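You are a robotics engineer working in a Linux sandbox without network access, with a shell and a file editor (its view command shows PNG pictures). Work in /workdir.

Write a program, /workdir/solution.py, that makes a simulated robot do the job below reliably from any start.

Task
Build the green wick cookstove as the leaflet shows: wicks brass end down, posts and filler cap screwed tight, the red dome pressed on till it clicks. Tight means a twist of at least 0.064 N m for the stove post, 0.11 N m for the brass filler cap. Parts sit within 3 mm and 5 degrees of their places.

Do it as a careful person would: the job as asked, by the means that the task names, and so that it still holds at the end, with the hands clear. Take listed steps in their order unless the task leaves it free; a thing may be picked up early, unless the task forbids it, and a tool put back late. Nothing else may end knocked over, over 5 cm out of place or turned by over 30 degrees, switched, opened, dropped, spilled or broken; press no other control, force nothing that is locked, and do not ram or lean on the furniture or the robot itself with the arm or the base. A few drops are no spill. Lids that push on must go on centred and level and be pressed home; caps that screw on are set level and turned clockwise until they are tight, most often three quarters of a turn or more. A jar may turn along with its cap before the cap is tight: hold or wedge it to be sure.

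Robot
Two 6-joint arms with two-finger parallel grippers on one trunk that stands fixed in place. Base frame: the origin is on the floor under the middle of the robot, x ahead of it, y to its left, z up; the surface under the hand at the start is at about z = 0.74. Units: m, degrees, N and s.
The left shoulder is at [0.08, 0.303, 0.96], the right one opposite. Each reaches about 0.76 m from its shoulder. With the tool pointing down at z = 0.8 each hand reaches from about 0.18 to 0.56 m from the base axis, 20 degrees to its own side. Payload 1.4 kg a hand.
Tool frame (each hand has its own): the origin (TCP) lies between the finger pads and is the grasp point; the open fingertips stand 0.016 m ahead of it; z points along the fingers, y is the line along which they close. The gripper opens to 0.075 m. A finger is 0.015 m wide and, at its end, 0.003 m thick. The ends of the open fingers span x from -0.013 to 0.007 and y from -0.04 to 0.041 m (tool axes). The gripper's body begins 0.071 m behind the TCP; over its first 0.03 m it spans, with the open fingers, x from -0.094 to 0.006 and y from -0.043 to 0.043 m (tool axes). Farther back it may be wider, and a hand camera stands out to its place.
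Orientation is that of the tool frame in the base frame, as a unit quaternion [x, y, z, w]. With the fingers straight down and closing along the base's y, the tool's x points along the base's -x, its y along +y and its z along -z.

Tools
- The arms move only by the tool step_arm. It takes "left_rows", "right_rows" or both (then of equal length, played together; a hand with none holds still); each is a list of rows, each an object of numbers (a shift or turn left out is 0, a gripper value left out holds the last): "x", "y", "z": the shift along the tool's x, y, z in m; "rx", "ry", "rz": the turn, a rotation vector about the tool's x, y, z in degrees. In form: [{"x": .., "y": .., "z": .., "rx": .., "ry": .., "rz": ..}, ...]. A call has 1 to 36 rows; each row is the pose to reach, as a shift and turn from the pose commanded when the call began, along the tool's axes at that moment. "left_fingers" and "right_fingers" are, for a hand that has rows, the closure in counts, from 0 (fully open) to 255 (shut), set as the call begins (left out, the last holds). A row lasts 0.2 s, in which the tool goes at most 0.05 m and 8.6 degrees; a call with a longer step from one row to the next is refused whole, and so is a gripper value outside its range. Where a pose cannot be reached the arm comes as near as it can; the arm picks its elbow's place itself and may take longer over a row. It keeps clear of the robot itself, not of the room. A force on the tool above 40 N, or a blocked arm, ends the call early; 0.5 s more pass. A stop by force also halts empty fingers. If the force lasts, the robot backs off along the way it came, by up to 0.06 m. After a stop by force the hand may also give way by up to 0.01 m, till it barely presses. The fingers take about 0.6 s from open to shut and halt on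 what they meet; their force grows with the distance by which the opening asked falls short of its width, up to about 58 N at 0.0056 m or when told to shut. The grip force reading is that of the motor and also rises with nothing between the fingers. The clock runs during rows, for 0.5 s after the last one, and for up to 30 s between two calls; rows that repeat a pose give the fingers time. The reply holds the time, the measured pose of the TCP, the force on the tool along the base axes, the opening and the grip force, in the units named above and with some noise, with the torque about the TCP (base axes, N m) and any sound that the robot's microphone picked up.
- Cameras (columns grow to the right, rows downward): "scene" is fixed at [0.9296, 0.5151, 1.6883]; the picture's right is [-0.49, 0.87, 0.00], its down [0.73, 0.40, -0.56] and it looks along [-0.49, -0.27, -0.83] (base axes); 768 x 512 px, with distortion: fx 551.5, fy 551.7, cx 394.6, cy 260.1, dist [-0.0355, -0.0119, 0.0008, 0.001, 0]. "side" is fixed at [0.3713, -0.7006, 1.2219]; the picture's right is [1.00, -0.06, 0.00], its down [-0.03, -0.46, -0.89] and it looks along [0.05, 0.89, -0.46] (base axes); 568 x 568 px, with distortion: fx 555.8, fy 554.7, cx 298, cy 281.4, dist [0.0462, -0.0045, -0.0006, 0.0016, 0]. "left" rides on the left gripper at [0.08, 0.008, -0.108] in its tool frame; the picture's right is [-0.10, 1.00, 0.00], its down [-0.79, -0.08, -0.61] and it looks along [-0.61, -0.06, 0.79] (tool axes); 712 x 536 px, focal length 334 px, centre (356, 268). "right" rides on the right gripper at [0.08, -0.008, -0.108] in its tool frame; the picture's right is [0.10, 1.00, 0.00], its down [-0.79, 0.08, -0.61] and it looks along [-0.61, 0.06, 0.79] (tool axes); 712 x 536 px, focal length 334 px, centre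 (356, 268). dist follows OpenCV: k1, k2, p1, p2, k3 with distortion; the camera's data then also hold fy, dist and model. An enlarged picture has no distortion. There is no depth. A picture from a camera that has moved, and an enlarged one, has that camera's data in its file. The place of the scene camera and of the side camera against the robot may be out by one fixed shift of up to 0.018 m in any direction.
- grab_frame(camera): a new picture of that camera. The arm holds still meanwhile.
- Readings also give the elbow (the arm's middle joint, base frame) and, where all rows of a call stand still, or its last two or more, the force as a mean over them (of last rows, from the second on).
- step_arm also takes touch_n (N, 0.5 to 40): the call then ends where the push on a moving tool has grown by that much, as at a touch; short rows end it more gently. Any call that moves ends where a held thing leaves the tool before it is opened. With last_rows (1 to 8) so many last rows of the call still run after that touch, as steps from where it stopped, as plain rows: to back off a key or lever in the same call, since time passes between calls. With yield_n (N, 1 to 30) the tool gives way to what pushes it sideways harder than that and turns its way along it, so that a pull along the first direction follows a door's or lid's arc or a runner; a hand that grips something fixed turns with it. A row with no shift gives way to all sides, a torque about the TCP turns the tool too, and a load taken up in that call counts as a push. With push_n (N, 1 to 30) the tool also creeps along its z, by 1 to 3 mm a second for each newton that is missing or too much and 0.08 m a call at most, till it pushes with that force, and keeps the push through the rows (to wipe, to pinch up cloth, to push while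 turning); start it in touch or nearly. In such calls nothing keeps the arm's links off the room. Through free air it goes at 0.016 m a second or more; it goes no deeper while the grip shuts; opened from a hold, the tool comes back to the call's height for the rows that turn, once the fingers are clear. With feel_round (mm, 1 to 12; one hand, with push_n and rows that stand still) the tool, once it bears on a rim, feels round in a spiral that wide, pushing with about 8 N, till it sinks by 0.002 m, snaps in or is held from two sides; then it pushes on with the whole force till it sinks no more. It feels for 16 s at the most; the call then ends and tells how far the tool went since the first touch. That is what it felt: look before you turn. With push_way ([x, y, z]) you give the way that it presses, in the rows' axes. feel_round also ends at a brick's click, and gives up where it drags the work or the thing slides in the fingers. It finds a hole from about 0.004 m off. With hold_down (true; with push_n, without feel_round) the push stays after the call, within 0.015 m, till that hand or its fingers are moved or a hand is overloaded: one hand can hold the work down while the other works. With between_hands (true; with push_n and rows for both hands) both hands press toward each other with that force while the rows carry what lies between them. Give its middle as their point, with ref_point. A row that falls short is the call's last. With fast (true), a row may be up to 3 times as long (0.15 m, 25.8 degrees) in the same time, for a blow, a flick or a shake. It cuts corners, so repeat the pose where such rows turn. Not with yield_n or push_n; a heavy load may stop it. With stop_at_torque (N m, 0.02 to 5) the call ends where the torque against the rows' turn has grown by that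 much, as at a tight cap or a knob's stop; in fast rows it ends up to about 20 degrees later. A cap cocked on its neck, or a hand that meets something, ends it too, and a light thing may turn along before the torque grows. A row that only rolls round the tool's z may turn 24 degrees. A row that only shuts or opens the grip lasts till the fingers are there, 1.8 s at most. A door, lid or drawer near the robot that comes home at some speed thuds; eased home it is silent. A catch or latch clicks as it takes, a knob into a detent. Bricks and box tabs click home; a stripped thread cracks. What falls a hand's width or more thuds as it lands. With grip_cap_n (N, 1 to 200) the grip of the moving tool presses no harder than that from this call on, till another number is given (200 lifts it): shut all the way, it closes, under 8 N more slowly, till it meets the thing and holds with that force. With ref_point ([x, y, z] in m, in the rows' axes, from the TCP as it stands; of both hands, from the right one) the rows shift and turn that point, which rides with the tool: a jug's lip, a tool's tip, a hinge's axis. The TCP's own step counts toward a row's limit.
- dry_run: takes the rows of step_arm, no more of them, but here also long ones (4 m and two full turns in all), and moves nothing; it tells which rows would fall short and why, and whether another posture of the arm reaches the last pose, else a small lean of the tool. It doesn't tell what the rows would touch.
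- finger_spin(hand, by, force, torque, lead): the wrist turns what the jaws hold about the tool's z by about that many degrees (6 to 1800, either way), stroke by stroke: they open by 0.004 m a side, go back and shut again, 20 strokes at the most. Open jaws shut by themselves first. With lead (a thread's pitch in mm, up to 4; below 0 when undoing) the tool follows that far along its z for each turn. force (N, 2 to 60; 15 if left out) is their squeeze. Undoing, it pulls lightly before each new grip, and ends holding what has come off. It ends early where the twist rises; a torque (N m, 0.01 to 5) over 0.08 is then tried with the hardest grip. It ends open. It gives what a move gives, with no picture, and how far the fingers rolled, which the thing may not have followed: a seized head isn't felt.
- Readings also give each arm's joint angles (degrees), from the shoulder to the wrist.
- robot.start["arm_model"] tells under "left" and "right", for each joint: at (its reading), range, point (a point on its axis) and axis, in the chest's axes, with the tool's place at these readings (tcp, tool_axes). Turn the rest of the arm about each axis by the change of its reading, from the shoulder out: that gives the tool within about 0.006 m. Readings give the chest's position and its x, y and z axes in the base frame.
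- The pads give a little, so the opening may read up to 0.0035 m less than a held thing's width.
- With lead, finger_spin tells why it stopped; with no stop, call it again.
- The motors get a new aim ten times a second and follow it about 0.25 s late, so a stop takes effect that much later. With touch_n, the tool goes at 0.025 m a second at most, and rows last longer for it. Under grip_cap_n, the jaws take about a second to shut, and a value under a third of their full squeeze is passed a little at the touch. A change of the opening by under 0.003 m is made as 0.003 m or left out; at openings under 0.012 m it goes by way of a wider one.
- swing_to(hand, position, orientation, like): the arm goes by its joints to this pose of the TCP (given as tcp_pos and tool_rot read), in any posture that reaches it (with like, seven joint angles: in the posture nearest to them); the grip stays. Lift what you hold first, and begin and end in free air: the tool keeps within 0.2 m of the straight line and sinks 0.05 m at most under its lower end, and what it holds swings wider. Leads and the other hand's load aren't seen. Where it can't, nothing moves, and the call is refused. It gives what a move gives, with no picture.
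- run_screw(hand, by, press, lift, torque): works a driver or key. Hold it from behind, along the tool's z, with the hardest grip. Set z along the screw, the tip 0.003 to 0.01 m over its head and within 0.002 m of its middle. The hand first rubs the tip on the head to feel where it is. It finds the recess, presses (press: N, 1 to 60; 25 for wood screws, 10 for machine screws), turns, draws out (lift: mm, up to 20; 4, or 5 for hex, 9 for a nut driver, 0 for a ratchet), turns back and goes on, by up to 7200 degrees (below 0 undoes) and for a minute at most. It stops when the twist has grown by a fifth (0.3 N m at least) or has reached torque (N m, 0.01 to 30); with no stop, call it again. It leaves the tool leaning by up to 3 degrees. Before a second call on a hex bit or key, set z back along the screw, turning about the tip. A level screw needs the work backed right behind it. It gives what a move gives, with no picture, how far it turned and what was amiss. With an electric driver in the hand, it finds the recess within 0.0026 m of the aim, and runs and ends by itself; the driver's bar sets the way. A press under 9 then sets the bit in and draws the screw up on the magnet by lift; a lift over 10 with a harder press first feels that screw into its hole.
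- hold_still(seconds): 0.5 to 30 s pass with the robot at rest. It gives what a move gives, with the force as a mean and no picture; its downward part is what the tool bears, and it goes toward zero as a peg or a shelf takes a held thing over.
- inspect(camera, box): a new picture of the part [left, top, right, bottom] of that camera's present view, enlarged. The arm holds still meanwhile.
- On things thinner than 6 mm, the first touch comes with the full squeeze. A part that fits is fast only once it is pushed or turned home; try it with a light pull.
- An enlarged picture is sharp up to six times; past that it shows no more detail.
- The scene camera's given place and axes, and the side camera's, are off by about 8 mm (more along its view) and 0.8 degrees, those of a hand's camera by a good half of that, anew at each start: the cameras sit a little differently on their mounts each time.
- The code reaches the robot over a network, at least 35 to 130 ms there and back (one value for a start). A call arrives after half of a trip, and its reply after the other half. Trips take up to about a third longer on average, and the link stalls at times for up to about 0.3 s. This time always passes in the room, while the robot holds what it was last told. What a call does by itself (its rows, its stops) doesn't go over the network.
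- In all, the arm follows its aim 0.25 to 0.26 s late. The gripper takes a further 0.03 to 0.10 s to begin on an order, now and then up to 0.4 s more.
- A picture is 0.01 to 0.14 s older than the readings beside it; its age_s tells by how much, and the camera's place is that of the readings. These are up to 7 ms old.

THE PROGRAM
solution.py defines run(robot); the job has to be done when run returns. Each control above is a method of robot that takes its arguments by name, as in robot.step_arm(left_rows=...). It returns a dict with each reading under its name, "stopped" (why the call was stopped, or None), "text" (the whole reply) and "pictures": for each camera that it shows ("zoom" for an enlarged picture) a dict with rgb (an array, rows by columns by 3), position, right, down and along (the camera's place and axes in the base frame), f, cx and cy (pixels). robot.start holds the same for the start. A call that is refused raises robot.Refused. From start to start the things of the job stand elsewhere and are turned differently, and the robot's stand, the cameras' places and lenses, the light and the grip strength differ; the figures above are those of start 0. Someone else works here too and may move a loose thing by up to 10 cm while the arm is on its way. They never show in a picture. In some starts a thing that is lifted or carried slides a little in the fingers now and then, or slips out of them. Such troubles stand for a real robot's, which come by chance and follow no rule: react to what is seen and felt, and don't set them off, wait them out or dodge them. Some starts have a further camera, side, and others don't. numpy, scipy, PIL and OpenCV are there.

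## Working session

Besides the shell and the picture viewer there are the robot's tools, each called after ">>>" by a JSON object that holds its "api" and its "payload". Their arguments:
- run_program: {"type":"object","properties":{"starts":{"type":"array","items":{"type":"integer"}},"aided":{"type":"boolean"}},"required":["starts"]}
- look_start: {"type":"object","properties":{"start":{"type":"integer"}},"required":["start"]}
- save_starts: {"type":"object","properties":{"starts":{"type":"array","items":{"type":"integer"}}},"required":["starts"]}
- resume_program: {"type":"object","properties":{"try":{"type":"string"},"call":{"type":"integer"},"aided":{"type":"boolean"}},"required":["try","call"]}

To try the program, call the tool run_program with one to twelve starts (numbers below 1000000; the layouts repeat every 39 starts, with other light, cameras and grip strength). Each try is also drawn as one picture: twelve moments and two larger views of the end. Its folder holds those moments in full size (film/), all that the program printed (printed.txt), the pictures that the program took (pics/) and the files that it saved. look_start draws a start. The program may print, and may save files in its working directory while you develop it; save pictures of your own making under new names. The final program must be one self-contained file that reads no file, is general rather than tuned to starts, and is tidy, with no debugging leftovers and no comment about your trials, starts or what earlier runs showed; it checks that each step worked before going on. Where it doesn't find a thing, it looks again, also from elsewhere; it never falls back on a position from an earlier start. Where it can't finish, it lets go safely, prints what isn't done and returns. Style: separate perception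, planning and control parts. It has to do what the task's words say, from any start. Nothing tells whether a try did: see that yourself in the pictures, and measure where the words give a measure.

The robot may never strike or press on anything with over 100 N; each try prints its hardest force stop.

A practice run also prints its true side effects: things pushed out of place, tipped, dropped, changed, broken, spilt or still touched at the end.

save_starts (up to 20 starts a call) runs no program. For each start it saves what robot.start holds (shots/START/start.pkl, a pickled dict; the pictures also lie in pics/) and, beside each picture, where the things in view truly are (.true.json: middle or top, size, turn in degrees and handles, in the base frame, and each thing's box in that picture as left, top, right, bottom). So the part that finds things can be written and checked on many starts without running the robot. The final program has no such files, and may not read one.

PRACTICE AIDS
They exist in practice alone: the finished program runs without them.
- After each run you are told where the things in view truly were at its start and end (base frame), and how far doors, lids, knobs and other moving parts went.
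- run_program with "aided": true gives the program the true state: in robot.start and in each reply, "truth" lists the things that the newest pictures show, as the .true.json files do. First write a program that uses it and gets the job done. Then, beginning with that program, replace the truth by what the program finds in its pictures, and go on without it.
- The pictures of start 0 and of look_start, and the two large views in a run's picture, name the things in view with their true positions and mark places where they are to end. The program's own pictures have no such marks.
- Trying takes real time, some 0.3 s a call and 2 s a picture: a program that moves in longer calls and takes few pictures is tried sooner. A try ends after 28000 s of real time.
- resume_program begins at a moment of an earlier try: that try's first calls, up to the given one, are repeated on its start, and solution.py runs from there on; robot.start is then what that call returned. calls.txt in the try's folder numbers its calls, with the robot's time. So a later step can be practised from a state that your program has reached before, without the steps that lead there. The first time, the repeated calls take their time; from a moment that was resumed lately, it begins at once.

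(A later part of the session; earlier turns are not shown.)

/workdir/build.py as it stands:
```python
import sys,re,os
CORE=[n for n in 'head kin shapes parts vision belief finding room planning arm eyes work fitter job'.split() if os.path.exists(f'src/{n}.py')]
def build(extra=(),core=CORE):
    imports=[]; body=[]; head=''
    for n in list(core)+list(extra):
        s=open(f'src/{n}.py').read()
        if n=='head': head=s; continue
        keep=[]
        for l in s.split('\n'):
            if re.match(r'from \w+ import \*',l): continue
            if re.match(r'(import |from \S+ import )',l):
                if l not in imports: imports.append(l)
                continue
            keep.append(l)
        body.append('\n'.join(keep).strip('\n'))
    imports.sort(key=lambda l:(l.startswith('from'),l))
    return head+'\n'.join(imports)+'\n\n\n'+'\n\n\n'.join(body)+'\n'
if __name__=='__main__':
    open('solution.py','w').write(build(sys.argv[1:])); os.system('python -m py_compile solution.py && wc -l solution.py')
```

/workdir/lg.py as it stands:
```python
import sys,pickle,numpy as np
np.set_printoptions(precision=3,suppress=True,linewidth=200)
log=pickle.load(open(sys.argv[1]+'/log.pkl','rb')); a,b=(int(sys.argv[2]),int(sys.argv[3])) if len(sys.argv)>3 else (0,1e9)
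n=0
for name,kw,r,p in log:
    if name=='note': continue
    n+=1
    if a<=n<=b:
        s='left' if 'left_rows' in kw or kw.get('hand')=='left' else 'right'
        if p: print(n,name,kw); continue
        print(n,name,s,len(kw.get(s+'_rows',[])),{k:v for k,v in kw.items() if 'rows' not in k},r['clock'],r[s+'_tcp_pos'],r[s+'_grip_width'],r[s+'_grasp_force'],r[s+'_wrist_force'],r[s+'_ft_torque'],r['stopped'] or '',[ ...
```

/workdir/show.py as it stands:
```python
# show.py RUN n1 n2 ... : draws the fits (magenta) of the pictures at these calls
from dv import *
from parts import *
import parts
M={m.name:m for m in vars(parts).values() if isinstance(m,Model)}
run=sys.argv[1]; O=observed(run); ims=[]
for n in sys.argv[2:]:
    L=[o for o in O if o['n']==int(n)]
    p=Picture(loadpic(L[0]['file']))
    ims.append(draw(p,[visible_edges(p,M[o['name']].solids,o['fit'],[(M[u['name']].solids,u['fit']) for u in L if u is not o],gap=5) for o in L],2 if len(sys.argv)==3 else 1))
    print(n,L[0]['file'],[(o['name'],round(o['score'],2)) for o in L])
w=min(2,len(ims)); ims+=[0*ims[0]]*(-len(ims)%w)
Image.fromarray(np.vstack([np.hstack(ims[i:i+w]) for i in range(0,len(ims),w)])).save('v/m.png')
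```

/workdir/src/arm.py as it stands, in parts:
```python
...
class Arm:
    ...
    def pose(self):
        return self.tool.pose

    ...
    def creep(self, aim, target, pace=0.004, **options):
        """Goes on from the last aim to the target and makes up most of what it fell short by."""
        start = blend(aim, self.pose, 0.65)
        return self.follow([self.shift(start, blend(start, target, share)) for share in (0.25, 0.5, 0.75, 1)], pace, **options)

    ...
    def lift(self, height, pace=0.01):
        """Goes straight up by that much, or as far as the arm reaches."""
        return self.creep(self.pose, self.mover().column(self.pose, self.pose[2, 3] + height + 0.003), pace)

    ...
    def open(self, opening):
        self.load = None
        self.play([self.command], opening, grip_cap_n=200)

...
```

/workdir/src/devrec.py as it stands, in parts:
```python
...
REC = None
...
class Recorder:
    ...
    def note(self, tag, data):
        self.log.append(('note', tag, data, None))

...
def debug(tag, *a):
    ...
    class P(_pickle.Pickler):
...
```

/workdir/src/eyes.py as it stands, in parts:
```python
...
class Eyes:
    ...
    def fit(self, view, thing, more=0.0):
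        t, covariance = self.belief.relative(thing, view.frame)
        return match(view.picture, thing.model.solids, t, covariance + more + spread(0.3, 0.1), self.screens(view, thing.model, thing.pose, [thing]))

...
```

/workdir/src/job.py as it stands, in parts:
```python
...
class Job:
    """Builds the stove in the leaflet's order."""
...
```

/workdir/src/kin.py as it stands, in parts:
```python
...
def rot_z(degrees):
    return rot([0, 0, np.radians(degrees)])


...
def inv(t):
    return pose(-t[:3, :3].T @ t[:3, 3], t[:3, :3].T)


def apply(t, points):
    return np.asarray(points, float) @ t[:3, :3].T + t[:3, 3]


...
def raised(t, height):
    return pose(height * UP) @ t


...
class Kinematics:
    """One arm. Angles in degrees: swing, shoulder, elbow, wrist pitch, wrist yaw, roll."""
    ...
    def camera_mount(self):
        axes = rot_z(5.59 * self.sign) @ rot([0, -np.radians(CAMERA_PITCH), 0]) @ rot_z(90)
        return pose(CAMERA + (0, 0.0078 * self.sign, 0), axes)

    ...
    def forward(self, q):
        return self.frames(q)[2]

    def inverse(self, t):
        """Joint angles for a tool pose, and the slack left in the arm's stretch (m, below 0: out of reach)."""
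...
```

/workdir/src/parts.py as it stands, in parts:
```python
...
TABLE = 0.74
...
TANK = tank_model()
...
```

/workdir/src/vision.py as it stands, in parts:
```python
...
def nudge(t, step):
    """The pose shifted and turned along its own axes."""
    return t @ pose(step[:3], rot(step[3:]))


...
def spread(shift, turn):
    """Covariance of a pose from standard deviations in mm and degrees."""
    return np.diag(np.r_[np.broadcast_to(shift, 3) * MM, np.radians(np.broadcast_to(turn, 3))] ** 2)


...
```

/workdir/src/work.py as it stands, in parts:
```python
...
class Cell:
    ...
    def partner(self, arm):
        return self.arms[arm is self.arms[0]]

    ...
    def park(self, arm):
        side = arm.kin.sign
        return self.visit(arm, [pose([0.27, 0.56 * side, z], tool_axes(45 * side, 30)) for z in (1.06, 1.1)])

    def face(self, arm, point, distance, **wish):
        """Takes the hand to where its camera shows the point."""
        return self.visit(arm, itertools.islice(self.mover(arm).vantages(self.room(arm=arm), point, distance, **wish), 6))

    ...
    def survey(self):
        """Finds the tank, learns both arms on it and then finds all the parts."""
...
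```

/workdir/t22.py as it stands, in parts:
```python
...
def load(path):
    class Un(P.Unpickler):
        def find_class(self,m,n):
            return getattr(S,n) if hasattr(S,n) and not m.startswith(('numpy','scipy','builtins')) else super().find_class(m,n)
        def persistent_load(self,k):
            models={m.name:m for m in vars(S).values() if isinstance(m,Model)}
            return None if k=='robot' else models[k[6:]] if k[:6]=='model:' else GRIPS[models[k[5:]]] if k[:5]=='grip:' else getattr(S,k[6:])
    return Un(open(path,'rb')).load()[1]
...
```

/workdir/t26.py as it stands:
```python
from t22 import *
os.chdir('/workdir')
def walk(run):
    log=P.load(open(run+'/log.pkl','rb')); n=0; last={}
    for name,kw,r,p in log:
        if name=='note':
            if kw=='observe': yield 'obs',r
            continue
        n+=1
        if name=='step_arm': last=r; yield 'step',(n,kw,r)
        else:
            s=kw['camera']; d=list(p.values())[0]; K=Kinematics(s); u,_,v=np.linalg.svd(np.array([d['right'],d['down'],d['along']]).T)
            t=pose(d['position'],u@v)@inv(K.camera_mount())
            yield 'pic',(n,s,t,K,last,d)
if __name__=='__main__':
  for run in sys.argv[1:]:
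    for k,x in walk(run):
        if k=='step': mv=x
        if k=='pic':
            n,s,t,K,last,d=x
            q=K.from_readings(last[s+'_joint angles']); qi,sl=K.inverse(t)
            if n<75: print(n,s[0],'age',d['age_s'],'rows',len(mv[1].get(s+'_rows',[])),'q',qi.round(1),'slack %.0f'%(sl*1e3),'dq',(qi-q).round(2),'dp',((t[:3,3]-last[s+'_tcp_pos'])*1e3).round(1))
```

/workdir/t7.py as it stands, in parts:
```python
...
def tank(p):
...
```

```bash
cd /workdir && cat > t29.py <<'E'
# camera pose error from good tank fits
from t26 import *
from scipy.optimize import least_squares
def data(run):
    out=[]; tr=None; pics={}; last={}
    for k,x in walk(run):
        if k=='step':
            for t in x[2].get('truth',[]):
                if 'tank' in t['name']: tr=t
            for s in ('left','right'):
                if s+'_rows' in x[1]: last[s]=x
        elif k=='pic':
            n,s,t,K,r,d=x; pics[s]=(n,t,K,d)
        elif x['name']=='tank' and x['score']>0.62:
            s=min(pics,key=lambda s:np.linalg.norm(pics[s][3]['position']-x['camera'][:3,3])); n,t,K,d=pics[s]
            out.append(dict(n=n,side=s,q=K.inverse(t)[0],fit=x['fit'],expect=x['expect'],score=x['score'],f=d['f'],truth=tr,step=last.get(s)))
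    return out
if __name__=='__main__':
    D={r:data('runs/'+r) for r in ('023_start0','024_start1','024_start30','024_start33','024_start36')}
    P.dump(D,open('v/cal.pkl','wb'))
    for r,d in D.items():
        print(r,[sum(o['side']==s for o in d) for s in('left','right')],d[0]['truth'])
        print(sorted({(tuple(o['truth']['centre']),o['truth']['yaw']) for o in d if o['truth']}))
E
python t29.py
```

```text
023_start0 [52, 47] {'name': 'green stove tank', 'centre': [0.509, 0.112, 0.792], 'size': [0.228, 0.228, 0.104], 'yaw': -79.0, 'tilt': 0, 'foot_top_z': [0.74, 0.844]}
[((0.508, 0.114, 0.792), -79.0), ((0.509, 0.112, 0.792), -79.0), ((0.509, 0.112, 0.792), -78.0), ((0.509, 0.114, 0.792), -79.0)]
024_start1 [14, 24] {'name': 'green stove tank', 'centre': [0.482, -0.035, 0.792], 'size': [0.228, 0.228, 0.104], 'yaw': -89.0, 'tilt': 0, 'foot_top_z': [0.74, 0.844]}
[((0.479, -0.037, 0.792), -90.0), ((0.48, -0.037, 0.792), -90.0), ((0.48, -0.036, 0.792), -90.0), ((0.481, -0.036, 0.792), -90.0), ((0.482, -0.035, 0.792), -89.0)]
024_start30 [7, 7] {'name': 'green stove tank', 'centre': [0.475, 0.059, 0.792], 'size': [0.228, 0.228, 0.104], 'yaw': -89.0, 'tilt': 0, 'foot_top_z': [0.74, 0.844]}
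[((0.475, 0.059, 0.792), -89.0)]
024_start33 [33, 19] {'name': 'green stove tank', 'centre': [0.481, 0.052, 0.792], 'size': [0.228, 0.228, 0.104], 'yaw': -91.0, 'tilt': 0, 'foot_top_z': [0.74, 0.844]}
[((0.477, 0.056, 0.797), -89.0), ((0.477, 0.057, 0.798), -89.0), ((0.478, 0.057, 0.792), -88.0), ((0.478, 0.057, 0.796), -88.0), ((0.478, 0.06, 0.792), -87.0), ((0.479, 0.057, 0.792), -88.0), ((0.479, 0.058, 0.792), -88.0), ((0.479, 0.059, 0.792), -88.0), ((0.481, 0.052, 0.792), -91.0)]
024_start36 [4, 4] {'name': 'green stove tank', 'centre': [0.48, 0.0, 0.792], 'size': [0.228, 0.228, 0.104], 'yaw': -90.0, 'tilt': 0, 'foot_top_z': [0.74, 0.844]}
[((0.48, 0.0, 0.792), -90.0)]
```

```bash
cd /workdir && cat > t30.py <<'E'
from t26 import *
from scipy.optimize import least_squares
D=P.load(open('v/cal.pkl','rb'))
np.set_printoptions(precision=2,suppress=True,linewidth=220)
for r in sys.argv[1:]:
  d=D[r]
  for s in('left','right'):
    K=Kinematics(s); O=[o for o in d if o['side']==s and o['truth'] and o['truth']['centre'][2]<0.793]
    T=lambda o,x:pose([o['truth']['centre'][0],o['truth']['centre'][1],TABLE],rot_z(o['truth']['yaw']+x))
    def errs(x):
        m=nudge(K.camera_mount(),x[:6]*np.r_[[1e-3]*3,[1/57.3]*3])
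        return np.array([K.inverse(T(o,0)@inv(o['fit'])@inv(m))[0]-o['q'] for o in O])
    def res(x):
        e=errs(x); return np.r_[((e-e.mean(0))/[.2,.3,.4,.5,.4,.5]).ravel(),x[:3]/4,x[3:6]/.4]
    x=least_squares(res,np.zeros(6),loss='soft_l1').x; e=errs(x)
    print(r,s,'mount',x,'mean',np.median(e,0))
    for o,v in zip(O,e-np.median(e,0)):
        t=K.forward(o['q'])
        print('  %3d %.2f f%4.0f lean %2.0f slack %3.0f'%(o['n'],o['score'],o['f'],np.degrees(np.arccos(-t[2,2])),K.inverse(t)[1]*1e3),'q',o['q'].round(0),'e',v)
E
python t30.py 024_start30 024_start33 024_start1
```

```text
024_start30 left mount [-0.89  6.15  9.76  0.18 -0.01  0.02] mean [ 0.48  2.79 -3.3   4.12 -1.05 -4.37]
   13 0.80 f 334 lean 15 slack  52 q [-30.  31.  66.  68.   0.   0.] e [ 0.24 -0.36  0.62 -0.54  0.17  0.21]
   15 0.81 f 334 lean 17 slack  27 q [-38.  39.  51.  80.  14.  66.] e [-0.05  0.46 -0.62  0.03  0.16  0.19]
   17 0.78 f 334 lean 39 slack 205 q [-43. -10. 120.  35.  16.  26.] e [ 0.62  0.    2.37 -2.21 -0.14 -0.08]
   19 0.83 f 334 lean 17 slack  25 q [-23.  39.  50.  81. -13. -63.] e [ 0.23  0.   -0.37 -0.18  0.23  0.34]
   46 0.96 f 334 lean 36 slack  16 q [-26.  46.  43.  56.  -1.   1.] e [-0.05  1.37 -2.01  0.69 -0.2  -0.43]
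   51 0.90 f 511 lean 35 slack  27 q [-26.  46.  51.  48.  -1.   1.] e [ 0.   -0.01  0.    0.    0.   -0.15]
   73 0.94 f 424 lean 35 slack   7 q [-26.  48.  32.  64.   1.   4.] e [-0.11 -0.12  2.35  0.08 -0.03  0.  ]
024_start30 right mount [-1.41  2.8  -0.12 -0.18  0.18  0.18] mean [-0.39  0.86  0.46  0.28  0.61  2.45]
   22 0.83 f 334 lean 16 slack  11 q [42. 48. 37. 79. -0.  0.] e [-0.01 -0.05  0.    0.23 -0.29 -0.06]
   24 0.90 f 334 lean 26 slack  24 q [30. 42. 49. 72. 20. 52.] e [ 0.02 -0.03 -0.26  0.26 -0.31 -0.39]
   26 0.81 f 334 lean 36 slack 152 q [ 32.   6. 104.  36.  13.  19.] e [-0.27  0.4  -0.32  0.05  0.06  0.08]
   28 0.78 f 334 lean 26 slack  26 q [ 53.  42.  50.  71. -21. -55.] e [-0.3   0.25 -0.17  0.   -0.17  0.23]
   47 0.84 f 535 lean 37 slack  96 q [36. 13. 85. 45.  0. -1.] e [ 0.05  0.    0.12 -0.14  0.    0.  ]
   52 0.80 f 937 lean 37 slack  96 q [36. 13. 85. 46.  0. -1.] e [ 0.    0.02  0.19 -0.23  0.08  0.  ]
   63 0.79 f1011 lean 37 slack  96 q [36. 13. 85. 45.  0. -1.] e [ 0.03 -0.04  0.24 -0.22  0.01 -0.1 ]
024_start33 left mount [-2.5   0.59 -2.05  0.06 -0.82 -0.26] mean [ 0.53  0.86 -1.05  2.12 -0.23  1.34]
   13 0.81 f 334 lean 15 slack  72 q [-32.  25.  75.  65.   1.   0.] e [ 0.06  0.13 -0.2   0.02  0.11 -0.11]
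   15 0.80 f 334 lean 26 slack  42 q [-46.  36.  60.  75.  25.  73.] e [-0.    0.86 -1.1   0.49 -0.29 -0.01]
   17 0.79 f 334 lean 37 slack 195 q [-43.  -7. 117.  36.  16.  21.] e [ 0.01  0.03  0.65 -0.62 -0.26 -0.39]
   19 0.80 f 334 lean 25 slack  43 q [-16.  35.  61.  75. -23. -74.] e [-0.03  0.12 -0.51 -0.23 -0.02  0.01]
   46 0.85 f 334 lean 38 slack  35 q [-27.  44.  56.  42.  -1.  -6.] e [-0.07 -0.06  0.38 -0.18 -0.05 -0.2 ]
   50 0.80 f 334 lean 39 slack  46 q [-27.  45.  62.  35.  -1.  -6.] e [-0.12 -0.03  0.04  0.11 -0.   -0.11]
   55 0.80 f 334 lean 38 slack  47 q [-27.  45.  63.  34.  -1.  -6.] e [ 0.07 -0.05  0.1  -0.02 -0.32 -0.27]
   65 0.76 f 334 lean 38 slack  51 q [-27.  45.  65.  32.  -1.  -5.] e [-0.1   0.04  0.03  0.06 -0.32 -0.32]
   82 0.79 f 334 lean 33 slack  30 q [-27.  48.  53.  46.   0.  -4.] e [ 0.01  0.37 -0.58  0.52 -0.05  0.11]
   87 0.83 f 334 lean 32 slack  24 q [-26.  49.  49.  50.  -0.  -4.] e [-0.04  0.11 -0.21  0.3   0.02  0.09]
   91 0.80 f 418 lean 32 slack  24 q [-26.  51.  49.  49.  -0.  -3.] e [-0.11  0.03 -0.19  0.28  0.1   0.13]
   97 0.80 f 430 lean 32 slack  28 q [-26.  50.  51.  46.  -1.  -3.] e [-0.32 -0.05 -0.04  0.21  0.24  0.18]
  106 0.90 f 629 lean 32 slack   4 q [-26.  57.  29.  62.  -1.  -4.] e [-0.06 -0.46  0.8  -0.36 -0.07  0.06]
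  123 0.87 f 334 lean 44 slack  14 q [-18.  59.  40.  59. -40. -61.] e [ 0.06 -0.33  0.42 -0.41  0.    0.29]
  130 0.87 f 334 lean 44 slack  14 q [-18.  59.  40.  59. -39. -62.] e [ 0.06  0.11 -0.54  0.27 -0.05 -0.03]
  137 0.87 f 334 lean 44 slack  14 q [-18.  59.  41.  59. -39. -61.] e [ 0.06 -0.1  -0.03 -0.03 -0.02  0.1 ]
  143 0.88 f 334 lean 44 slack  16 q [-18.  58.  42.  59. -39. -62.] e [ 0.    0.45 -0.89  0.51 -0.06 -0.19]
  149 0.87 f 334 lean 44 slack  17 q [-18.  58.  43.  58. -39. -61.] e [-0.02  0.19 -0.44  0.26 -0.06 -0.06]
  154 0.86 f 419 lean 44 slack  15 q [-18.  58.  41.  59. -39. -62.] e [ 0.07  0.41 -1.08  0.71 -0.14 -0.28]
  160 0.88 f 334 lean 44 slack  17 q [-18.  58.  43.  58. -39. -62.] e [ 0.06  0.51 -1.07  0.72 -0.12 -0.38]
  166 0.88 f 334 lean 44 slack  19 q [-18.  57.  45.  57. -39. -61.] e [ 0.11 -0.33  0.55 -0.46  0.06  0.26]
  174 0.87 f 334 lean 44 slack  21 q [-18.  56.  47.  55. -39. -60.] e [ 0.09 -0.32  0.5  -0.43  0.05  0.3 ]
  184 0.68 f 334 lean 45 slack  61 q [-32.  44.  70.  31.  31.  36.] e [-0.33  0.43 -0.56  0.61  0.07  0.55]
  192 0.71 f 334 lean 47 slack  57 q [-32.  44.  68.  32.  33.  39.] e [-0.11  0.22 -0.29  0.35  0.09  0.41]
  213 0.73 f 546 lean 47 slack 291 q [ -5. -32. 142.  28. -23. -26.] e [-0.43 -0.4   0.78 -0.98  0.38  0.78]
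  217 0.77 f 752 lean 47 slack 292 q [ -5. -32. 142.  28. -23. -26.] e [-0.34 -0.43  0.84 -1.    0.29  0.73]
  229 0.75 f 817 lean 47 slack 292 q [ -5. -32. 142.  28. -23. -26.] e [-0.17 -0.24  0.74 -1.02  0.09  0.48]
  243 0.78 f 477 lean 47 slack 255 q [-41. -15. 133.  15.   1.  -1.] e [ 0.07 -0.25  0.93 -0.57  0.09 -0.2 ]
  247 0.80 f 757 lean 47 slack 255 q [-41. -15. 133.  15.   1.  -1.] e [ 0.09 -0.24  0.88 -0.53  0.06 -0.24]
  259 0.81 f 828 lean 47 slack 255 q [-41. -15. 133.  15.   1.  -1.] e [ 0.01 -0.13  0.83 -0.59  0.2  -0.12]
024_start33 right mount [ 3.82 -6.72 -9.   -0.03 -0.01 -0.08] mean [ 0.68 -0.73 -0.12 -1.9  -1.52 -2.87]
   22 0.80 f 334 lean 16 slack   9 q [40. 49. 35. 80. -0. -0.] e [ 0.14  0.6  -0.68  0.    0.   -0.38]
   24 0.87 f 334 lean 24 slack  17 q [28. 46. 44. 78. 21. 55.] e [ 0.85 -0.65  1.58 -1.35 -0.41 -1.47]
   26 0.79 f 334 lean 34 slack 145 q [ 30.   9. 102.  39.  16.  24.] e [ 0.43  0.1  -0.35  0.16 -0.48 -0.86]
   28 0.79 f 334 lean 23 slack  20 q [ 50.  46.  45.  76. -19. -50.] e [-0.43 -1.55  3.11 -1.44  0.12  0.07]
   47 0.79 f 542 lean 32 slack  88 q [34. 16. 82. 50.  1.  3.] e [-0.    0.02 -0.12  0.11 -0.07 -0.32]
   51 0.77 f 932 lean 32 slack  88 q [34. 16. 82. 50.  1.  3.] e [ 0.02 -0.03  0.   -0.01 -0.07 -0.33]
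   56 0.78 f 962 lean 32 slack  88 q [34. 16. 82. 50.  1.  3.] e [ 0.01 -0.02 -0.01 -0.   -0.07 -0.32]
   66 0.75 f1000 lean 32 slack  88 q [34. 16. 82. 50.  1.  3.] e [ 0.01  0.01 -0.04  0.01 -0.08 -0.36]
   88 0.79 f 567 lean 32 slack  88 q [34. 16. 82. 50.  1.  3.] e [-0.1  -0.01 -0.01  0.02  0.2   0.03]
   92 0.78 f 947 lean 32 slack  88 q [34. 16. 82. 50.  1.  3.] e [-0.13  0.05 -0.09  0.06  0.25  0.07]
   98 0.78 f 986 lean 32 slack  88 q [34. 16. 82. 50.  1.  3.] e [-0.08 -0.   -0.03  0.04  0.19  0.03]
  107 0.76 f1034 lean 32 slack  88 q [34. 16. 82. 50.  1.  3.] e [ 0.   -0.11  0.11  0.01  0.04 -0.21]
  198 0.71 f 800 lean 52 slack 211 q [ 35.  10. 121.  -4.   1.   3.] e [-0.25 -1.04  0.17  1.02  0.55  0.2 ]
  212 0.79 f 422 lean 33 slack  15 q [48. 51. 42. 54.  4.  5.] e [ 0.24  0.    0.3  -0.06 -0.    0.  ]
  216 0.77 f 420 lean 34 slack  31 q [48. 50. 53. 43.  4.  6.] e [ 0.1   0.05  0.24  0.02 -0.    0.04]
  228 0.82 f 806 lean 35 slack   6 q [48. 54. 31. 59.  4.  6.] e [ 0.17 -0.79  1.18 -0.33 -0.24 -0.16]
  242 0.80 f 334 lean 18 slack  36 q [35. 41. 57. 65.  1.  0.] e [-0.02  0.34  0.11 -0.34  0.13  0.08]
  246 0.81 f 458 lean 18 slack  54 q [36. 39. 67. 56.  0. -0.] e [-0.3   0.3   0.05 -0.24  0.21  0.23]
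  258 0.77 f 814 lean 19 slack  19 q [36. 42. 45. 74.  0. -1.] e [-0.13  0.45 -0.24 -0.18  0.16  0.21]
024_start1 left mount [ 2.5  -1.53  0.34  0.04  0.68  0.24] mean [-0.36  1.32 -0.06  1.45  1.09 -1.57]
   13 0.76 f 334 lean 15 slack   5 q [-38.  53.  30.  83.   0.   0.] e [-0.08  0.1   0.08  0.86  0.34  0.53]
   15 0.77 f 334 lean 25 slack  35 q [-50.  38.  56.  68.  19.  54.] e [ 0.06  0.98 -2.32  1.13  0.1   0.26]
   17 0.76 f 334 lean 36 slack 161 q [-48.   4. 107.  35.  13.  23.] e [-0.26  0.21 -0.39 -0.    0.29  0.31]
   19 0.75 f 334 lean 27 slack  35 q [-27.  38.  56.  69. -22. -52.] e [-0.02 -0.19 -0.77  0.6   0.52  0.33]
   42 0.78 f 528 lean 37 slack 104 q [-33.  11.  88.  44.  -2.   1.] e [-0.39 -0.44  0.13 -0.04  0.39  0.44]
   46 0.77 f 932 lean 37 slack 104 q [-33.  11.  88.  44.  -2.   1.] e [-0.36 -0.36  0.03  0.01  0.38  0.52]
   56 0.78 f1020 lean 37 slack 104 q [-33.  11.  88.  44.  -2.   1.] e [-0.35 -0.33 -0.01  0.04  0.39  0.52]
  135 0.72 f 806 lean 57 slack 240 q [-33.   4. 129. -10.  -2.   1.] e [ 0.    0.32 -0.65  0.15 -0.23 -0.38]
  152 0.72 f 540 lean 47 slack 276 q [-34. -25. 138.  19.  -2.   2.] e [-0.    0.38  0.02 -0.69 -0.1  -0.26]
  156 0.75 f 749 lean 47 slack 276 q [-34. -25. 138.  19.  -2.   2.] e [ 0.08  0.36 -0.   -0.66 -0.2  -0.32]
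  168 0.74 f 811 lean 47 slack 276 q [-34. -25. 138.  19.  -2.   2.] e [ 0.5   0.42 -0.09 -0.6  -0.64 -0.78]
  183 0.79 f 476 lean 47 slack 205 q [-47.  -1. 120.  14.  -2.   1.] e [ 0.51 -0.11  0.01  0.   -0.58 -0.93]
  187 0.77 f 755 lean 47 slack 205 q [-47.  -1. 120.  14.  -2.   1.] e [ 0.53 -0.1   0.   -0.03 -0.61 -0.92]
  196 0.79 f 811 lean 47 slack 205 q [-47.  -1. 120.  14.  -2.   1.] e [ 0.43 -0.15  0.08 -0.06 -0.59 -0.91]
024_start1 right mount [-2.19 -4.96 -1.85  0.19  0.28  0.29] mean [-0.55  0.31 -0.47  1.31  0.46 -1.75]
   22 0.83 f 334 lean 15 slack  46 q [33. 33. 62. 69.  0.  0.] e [-0.    0.24 -0.47  0.15 -0.32  0.11]
   24 0.87 f 334 lean 25 slack  32 q [18. 40. 54. 78. 23. 75.] e [ 0.02  0.33 -0.9   0.18 -0.02 -0.27]
   26 0.82 f 334 lean 36 slack 189 q [ 21.  -4. 115.  36.  15.  25.] e [-0.43  0.06  0.07 -0.06  0.17  0.26]
   28 0.85 f 334 lean 26 slack  33 q [ 47.  39.  55.  77. -24. -70.] e [-0.12 -0.06  0.21  0.09 -0.33  0.11]
   41 0.90 f 334 lean 35 slack  13 q [28. 52. 39. 54.  1.  5.] e [ 0.1   0.04 -0.19  0.19  0.13  0.1 ]
   45 0.82 f 334 lean 34 slack  16 q [28. 55. 42. 49.  1.  5.] e [ 0.1   0.25 -0.56  0.43  0.02  0.  ]
   55 0.86 f 573 lean 35 slack   7 q [28. 57. 32. 56.  1.  5.] e [ 0.1  -0.06 -0.09  0.12  0.03 -0.  ]
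   70 0.86 f 334 lean 50 slack   9 q [ 37.  63.  35.  59. -46. -57.] e [-0.02 -0.16  0.32 -0.45  0.11  0.26]
   76 0.87 f 334 lean 50 slack   9 q [ 37.  62.  36.  59. -45. -57.] e [-0.02 -0.06  0.2  -0.38  0.13  0.27]
   82 0.86 f 334 lean 50 slack   8 q [ 37.  63.  34.  60. -45. -58.] e [-0.02 -0.04  0.06 -0.37  0.1   0.34]
   88 0.87 f 334 lean 50 slack  10 q [ 37.  62.  36.  59. -45. -57.] e [ 0.01  0.06 -0.06 -0.28  0.13  0.3 ]
   95 0.86 f 334 lean 51 slack   9 q [ 37.  62.  35.  59. -46. -58.] e [ 0.08 -0.06  0.25 -0.41  0.08  0.24]
  102 0.87 f 334 lean 49 slack   9 q [ 37.  62.  36.  59. -45. -58.] e [-0.09  0.68 -1.32  0.9  -0.04 -0.4 ]
  107 0.86 f 334 lean 50 slack  10 q [ 37.  62.  36.  59. -45. -58.] e [-0.1   0.56 -1.17  0.76 -0.09 -0.32]
  113 0.86 f 334 lean 49 slack   9 q [ 37.  63.  36.  60. -45. -58.] e [-0.06  1.01 -1.84  0.85  0.04 -0.1 ]
  120 0.85 f 334 lean 50 slack  10 q [ 37.  61.  37.  59. -45. -58.] e [-0.1  -0.04  0.1  -0.17  0.05  0.05]
  129 0.79 f 334 lean 50 slack  76 q [ 34.  42.  77.  18. -28. -24.] e [-0.04 -0.42  0.73 -0.32 -0.25 -0.19]
  134 0.93 f 837 lean 51 slack  65 q [28. 33. 72. 25. -1.  2.] e [-0.09  0.11  0.1   0.03  0.32  0.16]
  151 0.85 f 482 lean 25 slack  20 q [43. 44. 46. 65. -2.  0.] e [ 0.02 -0.15  0.45 -0.18 -0.46 -0.22]
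  155 0.83 f 500 lean 26 slack  35 q [43. 43. 56. 56. -1.  0.] e [ 0.04 -0.06  0.37 -0.07 -0.57 -0.21]
  167 0.82 f 823 lean 27 slack  11 q [43. 46. 38. 69. -1. -0.] e [ 0.   -0.08  0.47 -0.39 -0.73 -0.45]
  182 0.82 f 334 lean 18 slack  78 q [27. 27. 77. 58.  1.  6.] e [ 0.07  0.21 -0.46  0.12 -0.5  -0.64]
  186 0.83 f 472 lean 18 slack  94 q [27. 28. 84. 50.  1.  6.] e [ 0.11  0.03 -0.23  0.06 -0.5  -0.6 ]
  195 0.80 f 806 lean 18 slack  54 q [27. 28. 67. 67.  1.  6.] e [ 0.06 -0.03 -0.08 -0.03 -0.55 -0.8 ]
```

```bash
cd /workdir && grep -v search runs/024_start30/dev.txt | cut -c1-190 | sed -n 1,200p | tail -62; python lg.py runs/024_start30 56 75 | cut -c1-200
```

```text
[24 9 73] obs tank f334 score 0.90 n554 [-0.37 -0.54 -0.92 -0.09  0.03  0.24]
[26 10 77] obs tank f334 score 0.81 n520 [-0.37 -0.29  0.2  -0.02 -0.05 -0.14]
[28 10 82] obs tank f334 score 0.78 n553 [-0.99 -0.61  2.01 -0.01  0.24 -0.12]
CHECKPOINT survey 28
[28 25 109] PLAN post left 1.11 [(32, -68), (32, -29)]
[31 25 134] obs post block f670 score 0.71 n43 [-7.64 -0.72  5.62 -0.41  0.7   0.53]
[31 25 134] obs post f670 score 0.88 n130 [-3.51 -1.06  6.62 -0.29  1.37  0.  ]
[33 25 137] obs post f748 score 0.83 n161 [ 0.31  0.53  1.79 -0.04  0.23  0.03]
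[40 25 145] at grip w25.9 F [-1.5  3.2 -0.5] T [-0.02 -0.01 -0.01] [-0.05 -0.06  0.35 -0.05  0.05  0.15]  
[41 25 148] gripped w12.9 F [-0.9  2.2  0.2] T [-0.01  0.01  0.  ] [0.34 0.13 0.74 0.12 0.14 0.15]  
[43 25 154] obs post f520 score 0.89 n135 [ 1.84  1.88  1.02  0.91 -0.38  0.03]
[43 25 154] held [ 1.43  1.85  0.22  0.77 -0.29 -0.12]
[47 26 169] obs tank f334 score 0.96 n24 [-2.08 -1.03 -1.05 -0.23  0.22  1.  ]
[47 26 169] obs tank f535 score 0.84 n667 [ 1.94  2.07 -0.49 -0.09 -0.04 -1.29]
[47 26 169] obs post f334 score 0.91 n90 [ 3.11 -0.7  -3.87 -0.45 -0.27  0.36]
[47 26 169] obs post f535 score 0.97 n58 [-0.18 -0.14  1.41  0.45  0.18 -0.27]
[48 26 171] drop 4.7 miss [ 1.94 -0.14 54.91 -0.59 -0.06] F [-3.2  1.7 -1.9] w12.9  
[49 26 173] drop 31.2 miss [-3.33  1.41 21.8   0.56 -0.5 ] F [ 0.9 -0.7  0.3] w12.9  
[50 26 174] drop 3.1 miss [-1.17  1.19 17.49  0.29 -0.38] F [ 3.  -0.3 -1.1] w12.9  
[52 26 177] obs tank f511 score 0.90 n123 [-0.44 -0.02  0.13  0.15  0.02  0.33]
[52 26 177] obs tank f937 score 0.80 n583 [ 0.54  0.71  0.28  0.04 -0.07 -0.22]
[52 26 177] obs post f511 score 0.88 n133 [-0.48 -0.93 -0.1  -0.13  0.09  0.16]
[52 26 177] obs post f937 score 0.94 n91 [-0.63 -0.58  0.29  0.03 -0.09 -0.12]
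[53 26 178] drop 2.4 miss [-0.83  0.61 13.97  0.27 -0.29] F [ 3.  -1.6 -0.8] w12.9  
[54 26 180] drop 0.5 miss [ 0.54 -0.43 13.64  0.02  0.11] F [ 3.9 -1.5  0.9] w12.9  
[55 26 182] drop 2.4 miss [-0.15 -0.7  10.76  0.14  0.11] F [ 1.7 -1.7  0. ] w12.9  
[56 26 183] drop 2.4 miss [-0.89  0.11  8.58  0.23  0.07] F [ 3.1 -1.1 -0.7] w12.9  
[57 26 185] drop 7.0 miss [-0.63 -0.33  3.56  0.23  0.07] F [-4.1  1.  -0.9] w12.9  
[58 26 186] drop 2.0 miss [-0.84 -0.51  2.58  0.32  0.02] F [-1.8  1.3 -1.4] w12.9  
[59 26 188] drop 1.5 miss [-0.59  0.41  1.55  0.2   0.02] F [-0.1  0.6  1.6] w12.9  
[63 26 194] obs tank f1020 score 0.00 n0 [0. 0. 0. 0. 0. 0.]
[63 26 194] obs tank f1011 score 0.79 n601 [-0.03  0.14  0.15  0.02 -0.03  0.05]
[63 26 194] obs post f1020 score 0.75 n172 [-10.92  -5.86   6.22  -0.94   1.39  -0.1 ]
[63 26 194] obs post f1011 score 0.88 n145 [ 1.1  -0.09 -1.12  0.17  0.25  0.12]
[63 26 194] SEATED post True [ 0.29 -0.31  0.03]
[63 27 195] TWIST post left 39 0.1 120.0
[66 27 202] obs tank f334 score 0.00 n0 [0. 0. 0. 0. 0. 0.]
[66 27 202] obs post f334 score 0.12 n44 [ 3.16  7.31 -3.16  0.33 -0.52 -0.66]
[66 27 202] TROUBLE the tank is not where it should be
[70 29 211] FOUND AGAIN tank [457.14  68.56] [469.39  62.83]
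[70 29 211] TWIST post left 29 0.1 120.0
[73 30 217] WIDE tank 0.46
[73 30 217] obs tank f424 score 0.94 n86 [ 9.26 23.78  8.79  1.39 -0.58  0.39]
[73 30 217] obs post f424 score 0.81 n103 [-5.8  -4.71 10.38 -0.85  1.28  0.  ]
[73 30 217] TROUBLE the post has moved
[75 30 220] TWIST post left 39 0.1 120.0
[78 30 224] obs tank f334 score 0.00 n0 [0. 0. 0. 0. 0. 0.]
[78 30 224] obs post f334 score 0.08 n41 [ 6.39  5.09 -4.7   0.39 -0.76  0.18]
[78 30 224] TROUBLE the tank is not where it should be
[82 31 232] FOUND AGAIN tank [450.59  71.6 ] [473.56  63.04]
[82 32 232] TWIST post left 29 0.1 120.0
[85 32 237] obs tank f430 score 0.00 n0 [0. 0. 0. 0. 0. 0.]
[85 32 237] obs post f430 score 0.81 n100 [-25.47 -19.33   6.8   -0.92   1.46  -2.  ]
[85 32 237] TROUBLE the post has moved
[87 32 241] TWIST post left 39 0.1 120.0
[90 32 244] obs tank f334 score 0.00 n0 [0. 0. 0. 0. 0. 0.]
[90 32 244] obs post f334 score 0.12 n44 [ 7.87  6.45 -2.2   0.24 -0.48  0.48]
[90 32 244] TROUBLE the tank is not where it should be
[94 34 253] FOUND AGAIN tank [454.67  70.19] [472.19  66.71]
[94 35 254] TWIST post left 29 0.1 120.0
[97 35 260] obs tank f418 score 0.00 n0 [0. 0. 0. 0. 0. 0.]
[97 35 260] obs post f418 score 0.83 n97 [-22.89 -17.57   6.94  -0.95   1.42  -1.7 ]
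56 step_arm left 1 {} 91.9 [0.5654, 0.0523, 0.9421] 0.0129 50.0 [3.1, -1.1, -0.7] [0.01, -0.01, 0.03]  
57 step_arm left 2 {} 92.9 [0.5657, 0.0518, 0.9371] 0.0129 50.0 [-4.1, 1.0, -0.9] [0.04, 0.07, 0.01]  
58 step_arm left 1 {} 93.7 [0.5657, 0.0515, 0.9361] 0.0129 49.6 [-1.8, 1.3, -1.4] [0.02, 0.03, -0.05]  
59 step_arm left 1 {} 94.4 [0.5657, 0.0524, 0.9351] 0.0129 49.7 [-0.1, 0.6, 1.6] [0.06, 0.11, -0.02]  
60 step_arm left 1 {'grip_cap_n': 200, 'left_fingers': 167} 95.4 [0.5674, 0.0509, 0.9335] 0.0259 0.0 [2.2, -0.4, -0.5] [-0.01, -0.02, 0.02]  
61 step_arm left 6 {} 97.2 [0.5687, 0.05, 1.0068] 0.0259 0.0 [-3.9, 0.8, -1.2] [-0.01, -0.04, -0.03]  
62 inspect {'camera': 'left', 'box': [230, 0, 463, 175]}
63 inspect {'camera': 'right', 'box': [230, 92, 464, 269]}
64 step_arm right 14 {} 101.4 [0.2714, -0.5635, 1.0644] 0.0749 0.0 [1.0, -1.0, 1.0] [0.0, 0.03, 0.01]  
65 step_arm left 2 {'left_fingers': 85} 102.3 [0.5667, 0.0503, 1.0243] 0.05 0.0 [3.0, -0.9, 1.6] [0.0, 0.04, 0.02]  
66 grab_frame {'camera': 'left'}
67 step_arm left 4 {} 103.9 [0.5682, 0.0497, 1.0639] 0.05 0.1 [-2.3, 0.8, -1.0] [-0.03, -0.03, -0.01]  
68 step_arm right 5 {} 105.5 [0.2706, -0.5638, 1.1141] 0.0749 0.1 [0.2, 0.8, -1.1] [-0.04, -0.02, -0.03]  
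69 step_arm left 5 {} 107.1 [0.3942, 0.1018, 0.9844] 0.05 0.0 [1.2, 0.0, 0.0] [0.03, 0.01, -0.01]  
70 grab_frame {'camera': 'left'}
71 step_arm right 2 {} 110.7 [0.2702, -0.5635, 1.0652] 0.0749 0.1 [1.2, -1.8, 1.1] [0.01, 0.0, 0.0]  
72 step_arm left 4 {'left_fingers': 85} 112.0 [0.5544, 0.0571, 1.011] 0.05 0.0 [-1.9, 1.0, -0.8] [0.0, -0.04, -0.05]  
73 inspect {'camera': 'left', 'box': [0, 0, 561, 422]}
74 step_arm left 1 {} 113.4 [0.5527, 0.0583, 1.0116] 0.05 0.1 [-2.1, 0.9, -1.1] [-0.01, -0.04, 0.01]  
75 step_arm right 5 {} 115.0 [0.2704, -0.5646, 1.1154] 0.0749 0.1 [-0.2, 1.1, -0.4] [-0.06, 0.0, -0.05]  
```

```bash
cd /workdir && python show.py runs/024_start30 31 73 85 66; grep -v search runs/024_start30/dev.txt | cut -c1-190 | head -8; python - <<'E'
import pickle,numpy as np
log=pickle.load(open('runs/024_start30/log.pkl','rb')); n=0
for name,kw,r,p in log:
    if name=='note': continue
    n+=1
    if name=='step_arm' and 'left_rows' in kw and n<75: print(n,r['left_joint angles'],r['left_tool_rot'],r['left_elbow'])
E
```

```text
31 runs/024_start30/pics/038_zoom.png [('post block', np.float64(0.71)), ('post', np.float64(0.88))]
73 runs/024_start30/pics/087_zoom.png [('tank', np.float64(0.94)), ('post', np.float64(0.81))]
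85 runs/024_start30/pics/101_zoom.png [('tank', 0.0), ('post', np.float64(0.81))]
66 runs/024_start30/pics/079_left.png [('tank', 0.0), ('post', np.float64(0.12))]
[13 7 41] fingers 0.80 [  1.89  -7.01 125.39]
[13 9 42] obs tank f334 score 0.80 n589 [ 3.02 -7.71 10.93  2.89 -1.97  0.05]
[15 9 47] obs tank f334 score 0.81 n581 [-0.94  5.97  3.01  1.27 -0.39  0.18]
[17 9 51] obs tank f334 score 0.78 n511 [ 2.31  0.13  3.9   0.26 -0.81 -0.32]
[19 9 56] obs tank f334 score 0.83 n557 [-0.62 -2.44 -3.09 -0.64  0.23 -0.21]
[22 9 68] fingers 0.75 [ -0.04  -2.56 132.21]
[22 9 68] obs tank f334 score 0.83 n576 [-7.34 14.9   8.01  1.26  1.09 -1.47]
[24 9 73] obs tank f334 score 0.90 n554 [-0.37 -0.54 -0.92 -0.09  0.03  0.24]
6 [-33.1, 13.0, 0.0, 79.4, 80.6, 87.3, -22.8] [-0.088, 0.994, 0.008, 0.065] [0.127, 0.343, 1.2169]
8 [-20.5, 9.4, 0.0, 72.0, 73.4, 83.5, -14.6] [-0.037, 0.974, 0.012, 0.224] [0.1192, 0.3222, 1.22]
10 [26.0, 11.0, 0.0, 82.4, 77.5, 92.4, 15.6] [0.088, 0.993, -0.009, 0.081] [0.1231, 0.2691, 1.2191]
12 [29.6, 31.2, 0.0, 65.8, 67.7, 90.4, 0.4] [0.249, 0.959, -0.031, 0.129] [0.196, 0.223, 1.1861]
14 [38.2, 38.4, 0.0, 51.3, 80.3, 103.8, 66.6] [-0.252, 0.956, 0.005, 0.147] [0.2048, 0.1861, 1.167]
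16 [43.0, -10.2, 0.0, 119.4, 35.5, 106.5, 26.1] [0.095, 0.94, -0.057, 0.324] [0.0409, 0.318, 1.2201]
18 [23.1, 38.5, 0.0, 50.1, 81.4, 76.6, -62.9] [0.682, 0.717, -0.079, 0.122] [0.229, 0.2281, 1.167]
20 [-52.0, -2.6, 0.0, 90.3, 59.3, 87.2, -2.5] [-0.395, 0.874, 0.109, 0.263] [0.065, 0.3061, 1.2238]
30 [64.2, 56.2, 0.0, 32.0, 56.4, 88.7, 0.7] [0.504, 0.808, -0.172, 0.251] [0.1638, 0.084, 1.107]
32 [64.3, 54.9, 0.0, 38.2, 51.2, 88.6, 1.2] [0.501, 0.81, -0.175, 0.251] [0.1621, 0.0871, 1.1122]
34 [64.5, 53.2, 0.0, 42.2, 48.1, 88.9, 1.7] [0.497, 0.809, -0.178, 0.257] [0.1601, 0.091, 1.118]
35 [64.3, 53.1, 0.0, 46.6, 43.8, 88.5, 1.7] [0.497, 0.809, -0.182, 0.256] [0.1598, 0.092, 1.1179]
36 [64.4, 52.4, 0.0, 53.5, 37.2, 88.6, 1.8] [0.496, 0.808, -0.183, 0.259] [0.159, 0.0931, 1.1209]
37 [64.4, 52.3, 0.0, 54.3, 36.7, 88.6, 1.8] [0.497, 0.809, -0.181, 0.257] [0.1591, 0.0941, 1.1209]
38 [64.3, 52.4, 0.0, 53.7, 36.8, 88.6, 1.2] [0.499, 0.806, -0.182, 0.261] [0.1591, 0.093, 1.121]
39 [64.3, 52.4, 0.0, 53.5, 37.1, 88.6, 1.3] [0.499, 0.806, -0.182, 0.26] [0.1591, 0.093, 1.121]
40 [64.3, 52.6, 0.0, 53.5, 37.3, 88.6, 1.7] [0.497, 0.809, -0.181, 0.256] [0.1589, 0.0929, 1.12]
41 [64.3, 52.8, 0.0, 52.9, 37.9, 88.6, 1.7] [0.497, 0.81, -0.179, 0.256] [0.1601, 0.0921, 1.119]
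42 [64.2, 54.0, 0.0, 38.3, 51.5, 88.5, 1.5] [0.498, 0.81, -0.179, 0.253] [0.1621, 0.0898, 1.115]
44 [25.9, 45.5, 0.0, 42.9, 55.4, 89.2, 0.7] [0.21, 0.927, -0.077, 0.301] [0.247, 0.2089, 1.1451]
48 [25.8, 47.5, 0.0, 40.4, 55.9, 89.1, 1.1] [0.205, 0.928, -0.08, 0.301] [0.2531, 0.2068, 1.1391]
49 [25.8, 46.0, 0.0, 50.2, 48.8, 89.0, 1.1] [0.206, 0.931, -0.078, 0.291] [0.2489, 0.209, 1.1428]
50 [25.7, 46.0, 0.0, 51.3, 47.4, 89.0, 1.1] [0.206, 0.93, -0.079, 0.293] [0.2489, 0.209, 1.1428]
53 [25.7, 45.5, 0.0, 52.9, 46.1, 89.0, 1.1] [0.205, 0.93, -0.079, 0.294] [0.248, 0.2101, 1.1451]
54 [25.7, 45.2, 0.0, 53.7, 45.2, 88.9, 1.4] [0.203, 0.929, -0.082, 0.298] [0.2471, 0.2099, 1.1461]
55 [25.7, 45.1, 0.0, 54.5, 44.6, 88.9, 1.5] [0.203, 0.93, -0.081, 0.297] [0.246, 0.2101, 1.1459]
56 [25.7, 44.9, 0.0, 55.4, 44.0, 88.9, 1.5] [0.203, 0.93, -0.081, 0.297] [0.2461, 0.211, 1.1468]
57 [25.7, 45.0, 0.0, 56.2, 43.1, 88.9, 1.5] [0.203, 0.93, -0.081, 0.296] [0.2459, 0.2098, 1.1471]
58 [25.7, 45.1, 0.0, 56.4, 42.9, 88.9, 1.5] [0.203, 0.93, -0.081, 0.296] [0.246, 0.2102, 1.1459]
59 [25.6, 45.0, 0.0, 56.6, 42.7, 88.9, 1.4] [0.203, 0.93, -0.08, 0.295] [0.2459, 0.21, 1.1469]
60 [25.8, 45.0, 0.0, 57.2, 41.6, 89.1, 1.4] [0.203, 0.929, -0.08, 0.3] [0.2459, 0.21, 1.1469]
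61 [25.8, 51.5, 0.0, 28.7, 63.0, 89.0, 1.3] [0.204, 0.926, -0.082, 0.306] [0.2639, 0.201, 1.125]
65 [26.1, 39.4, 0.0, 49.4, 47.7, 90.8, 4.5] [0.172, 0.913, -0.091, 0.359] [0.2281, 0.2169, 1.1638]
67 [26.1, 44.6, 0.0, 31.4, 59.3, 90.8, 4.4] [0.171, 0.909, -0.094, 0.369] [0.2438, 0.2099, 1.1482]
69 [30.6, 16.5, 0.0, 84.6, 58.8, 90.8, 4.4] [0.222, 0.959, -0.046, 0.169] [0.142, 0.2518, 1.2127]
72 [26.2, 48.7, 0.0, 31.9, 64.7, 91.2, 4.6] [0.176, 0.938, -0.07, 0.29] [0.2561, 0.2041, 1.134]
74 [26.1, 50.0, 0.0, 29.0, 67.1, 91.1, 4.5] [0.177, 0.94, -0.069, 0.284] [0.259, 0.2021, 1.1303]
```

View /workdir/v/m.png

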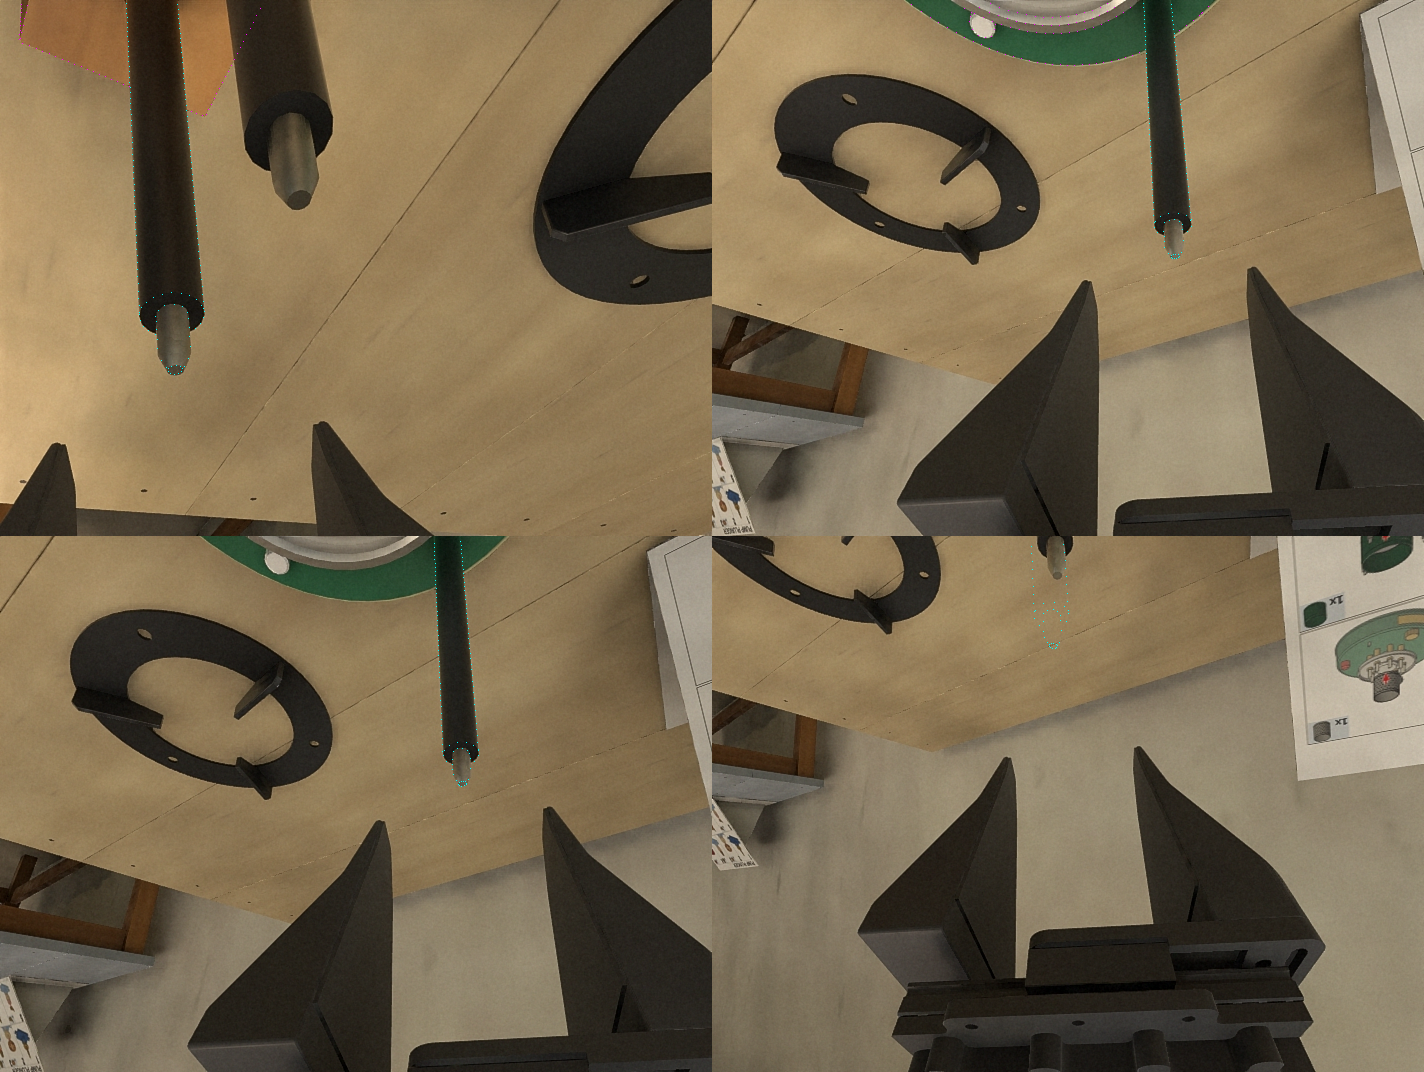

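```bash
cd /workdir && cat > src/exp18.py <<'E'
def test(robot):
    job = Job(robot); cell = job.cell
    cell.survey()
    rng = np.random.default_rng(1)
    for arm in cell.arms[::-1]:
        cell.park(cell.partner(arm))
        k = 0
        while k < 13:
            d, lean, veer = rng.uniform(0.16, 0.34), rng.uniform(5, 60), rng.uniform(-60, 60)
            point = apply(cell.tank.pose, TANK.middle) + np.r_[rng.uniform(-0.04, 0.06, 2), rng.uniform(0, 0.06)]
            if not cell.face(arm, point, d, lean=lean, veer=veer): continue
            k += 1
            def shot(tag):
                view = cell.eyes.view(arm)
                REC.note('tag', tag)
                debug('observe', cell.tank, view, cell.eyes.fit(view, cell.tank, spread(6, 1.5)))
            shot('arrive')
            if k % 3 == 0:
                shot('again')
                arm.lift(0.05, 0.012); shot('up')
                arm.creep(arm.pose, raised(arm.pose, -0.03), 0.012); shot('down')
E
python build.py devrec exp0 exp18
```

```text
1984 solution.py
```

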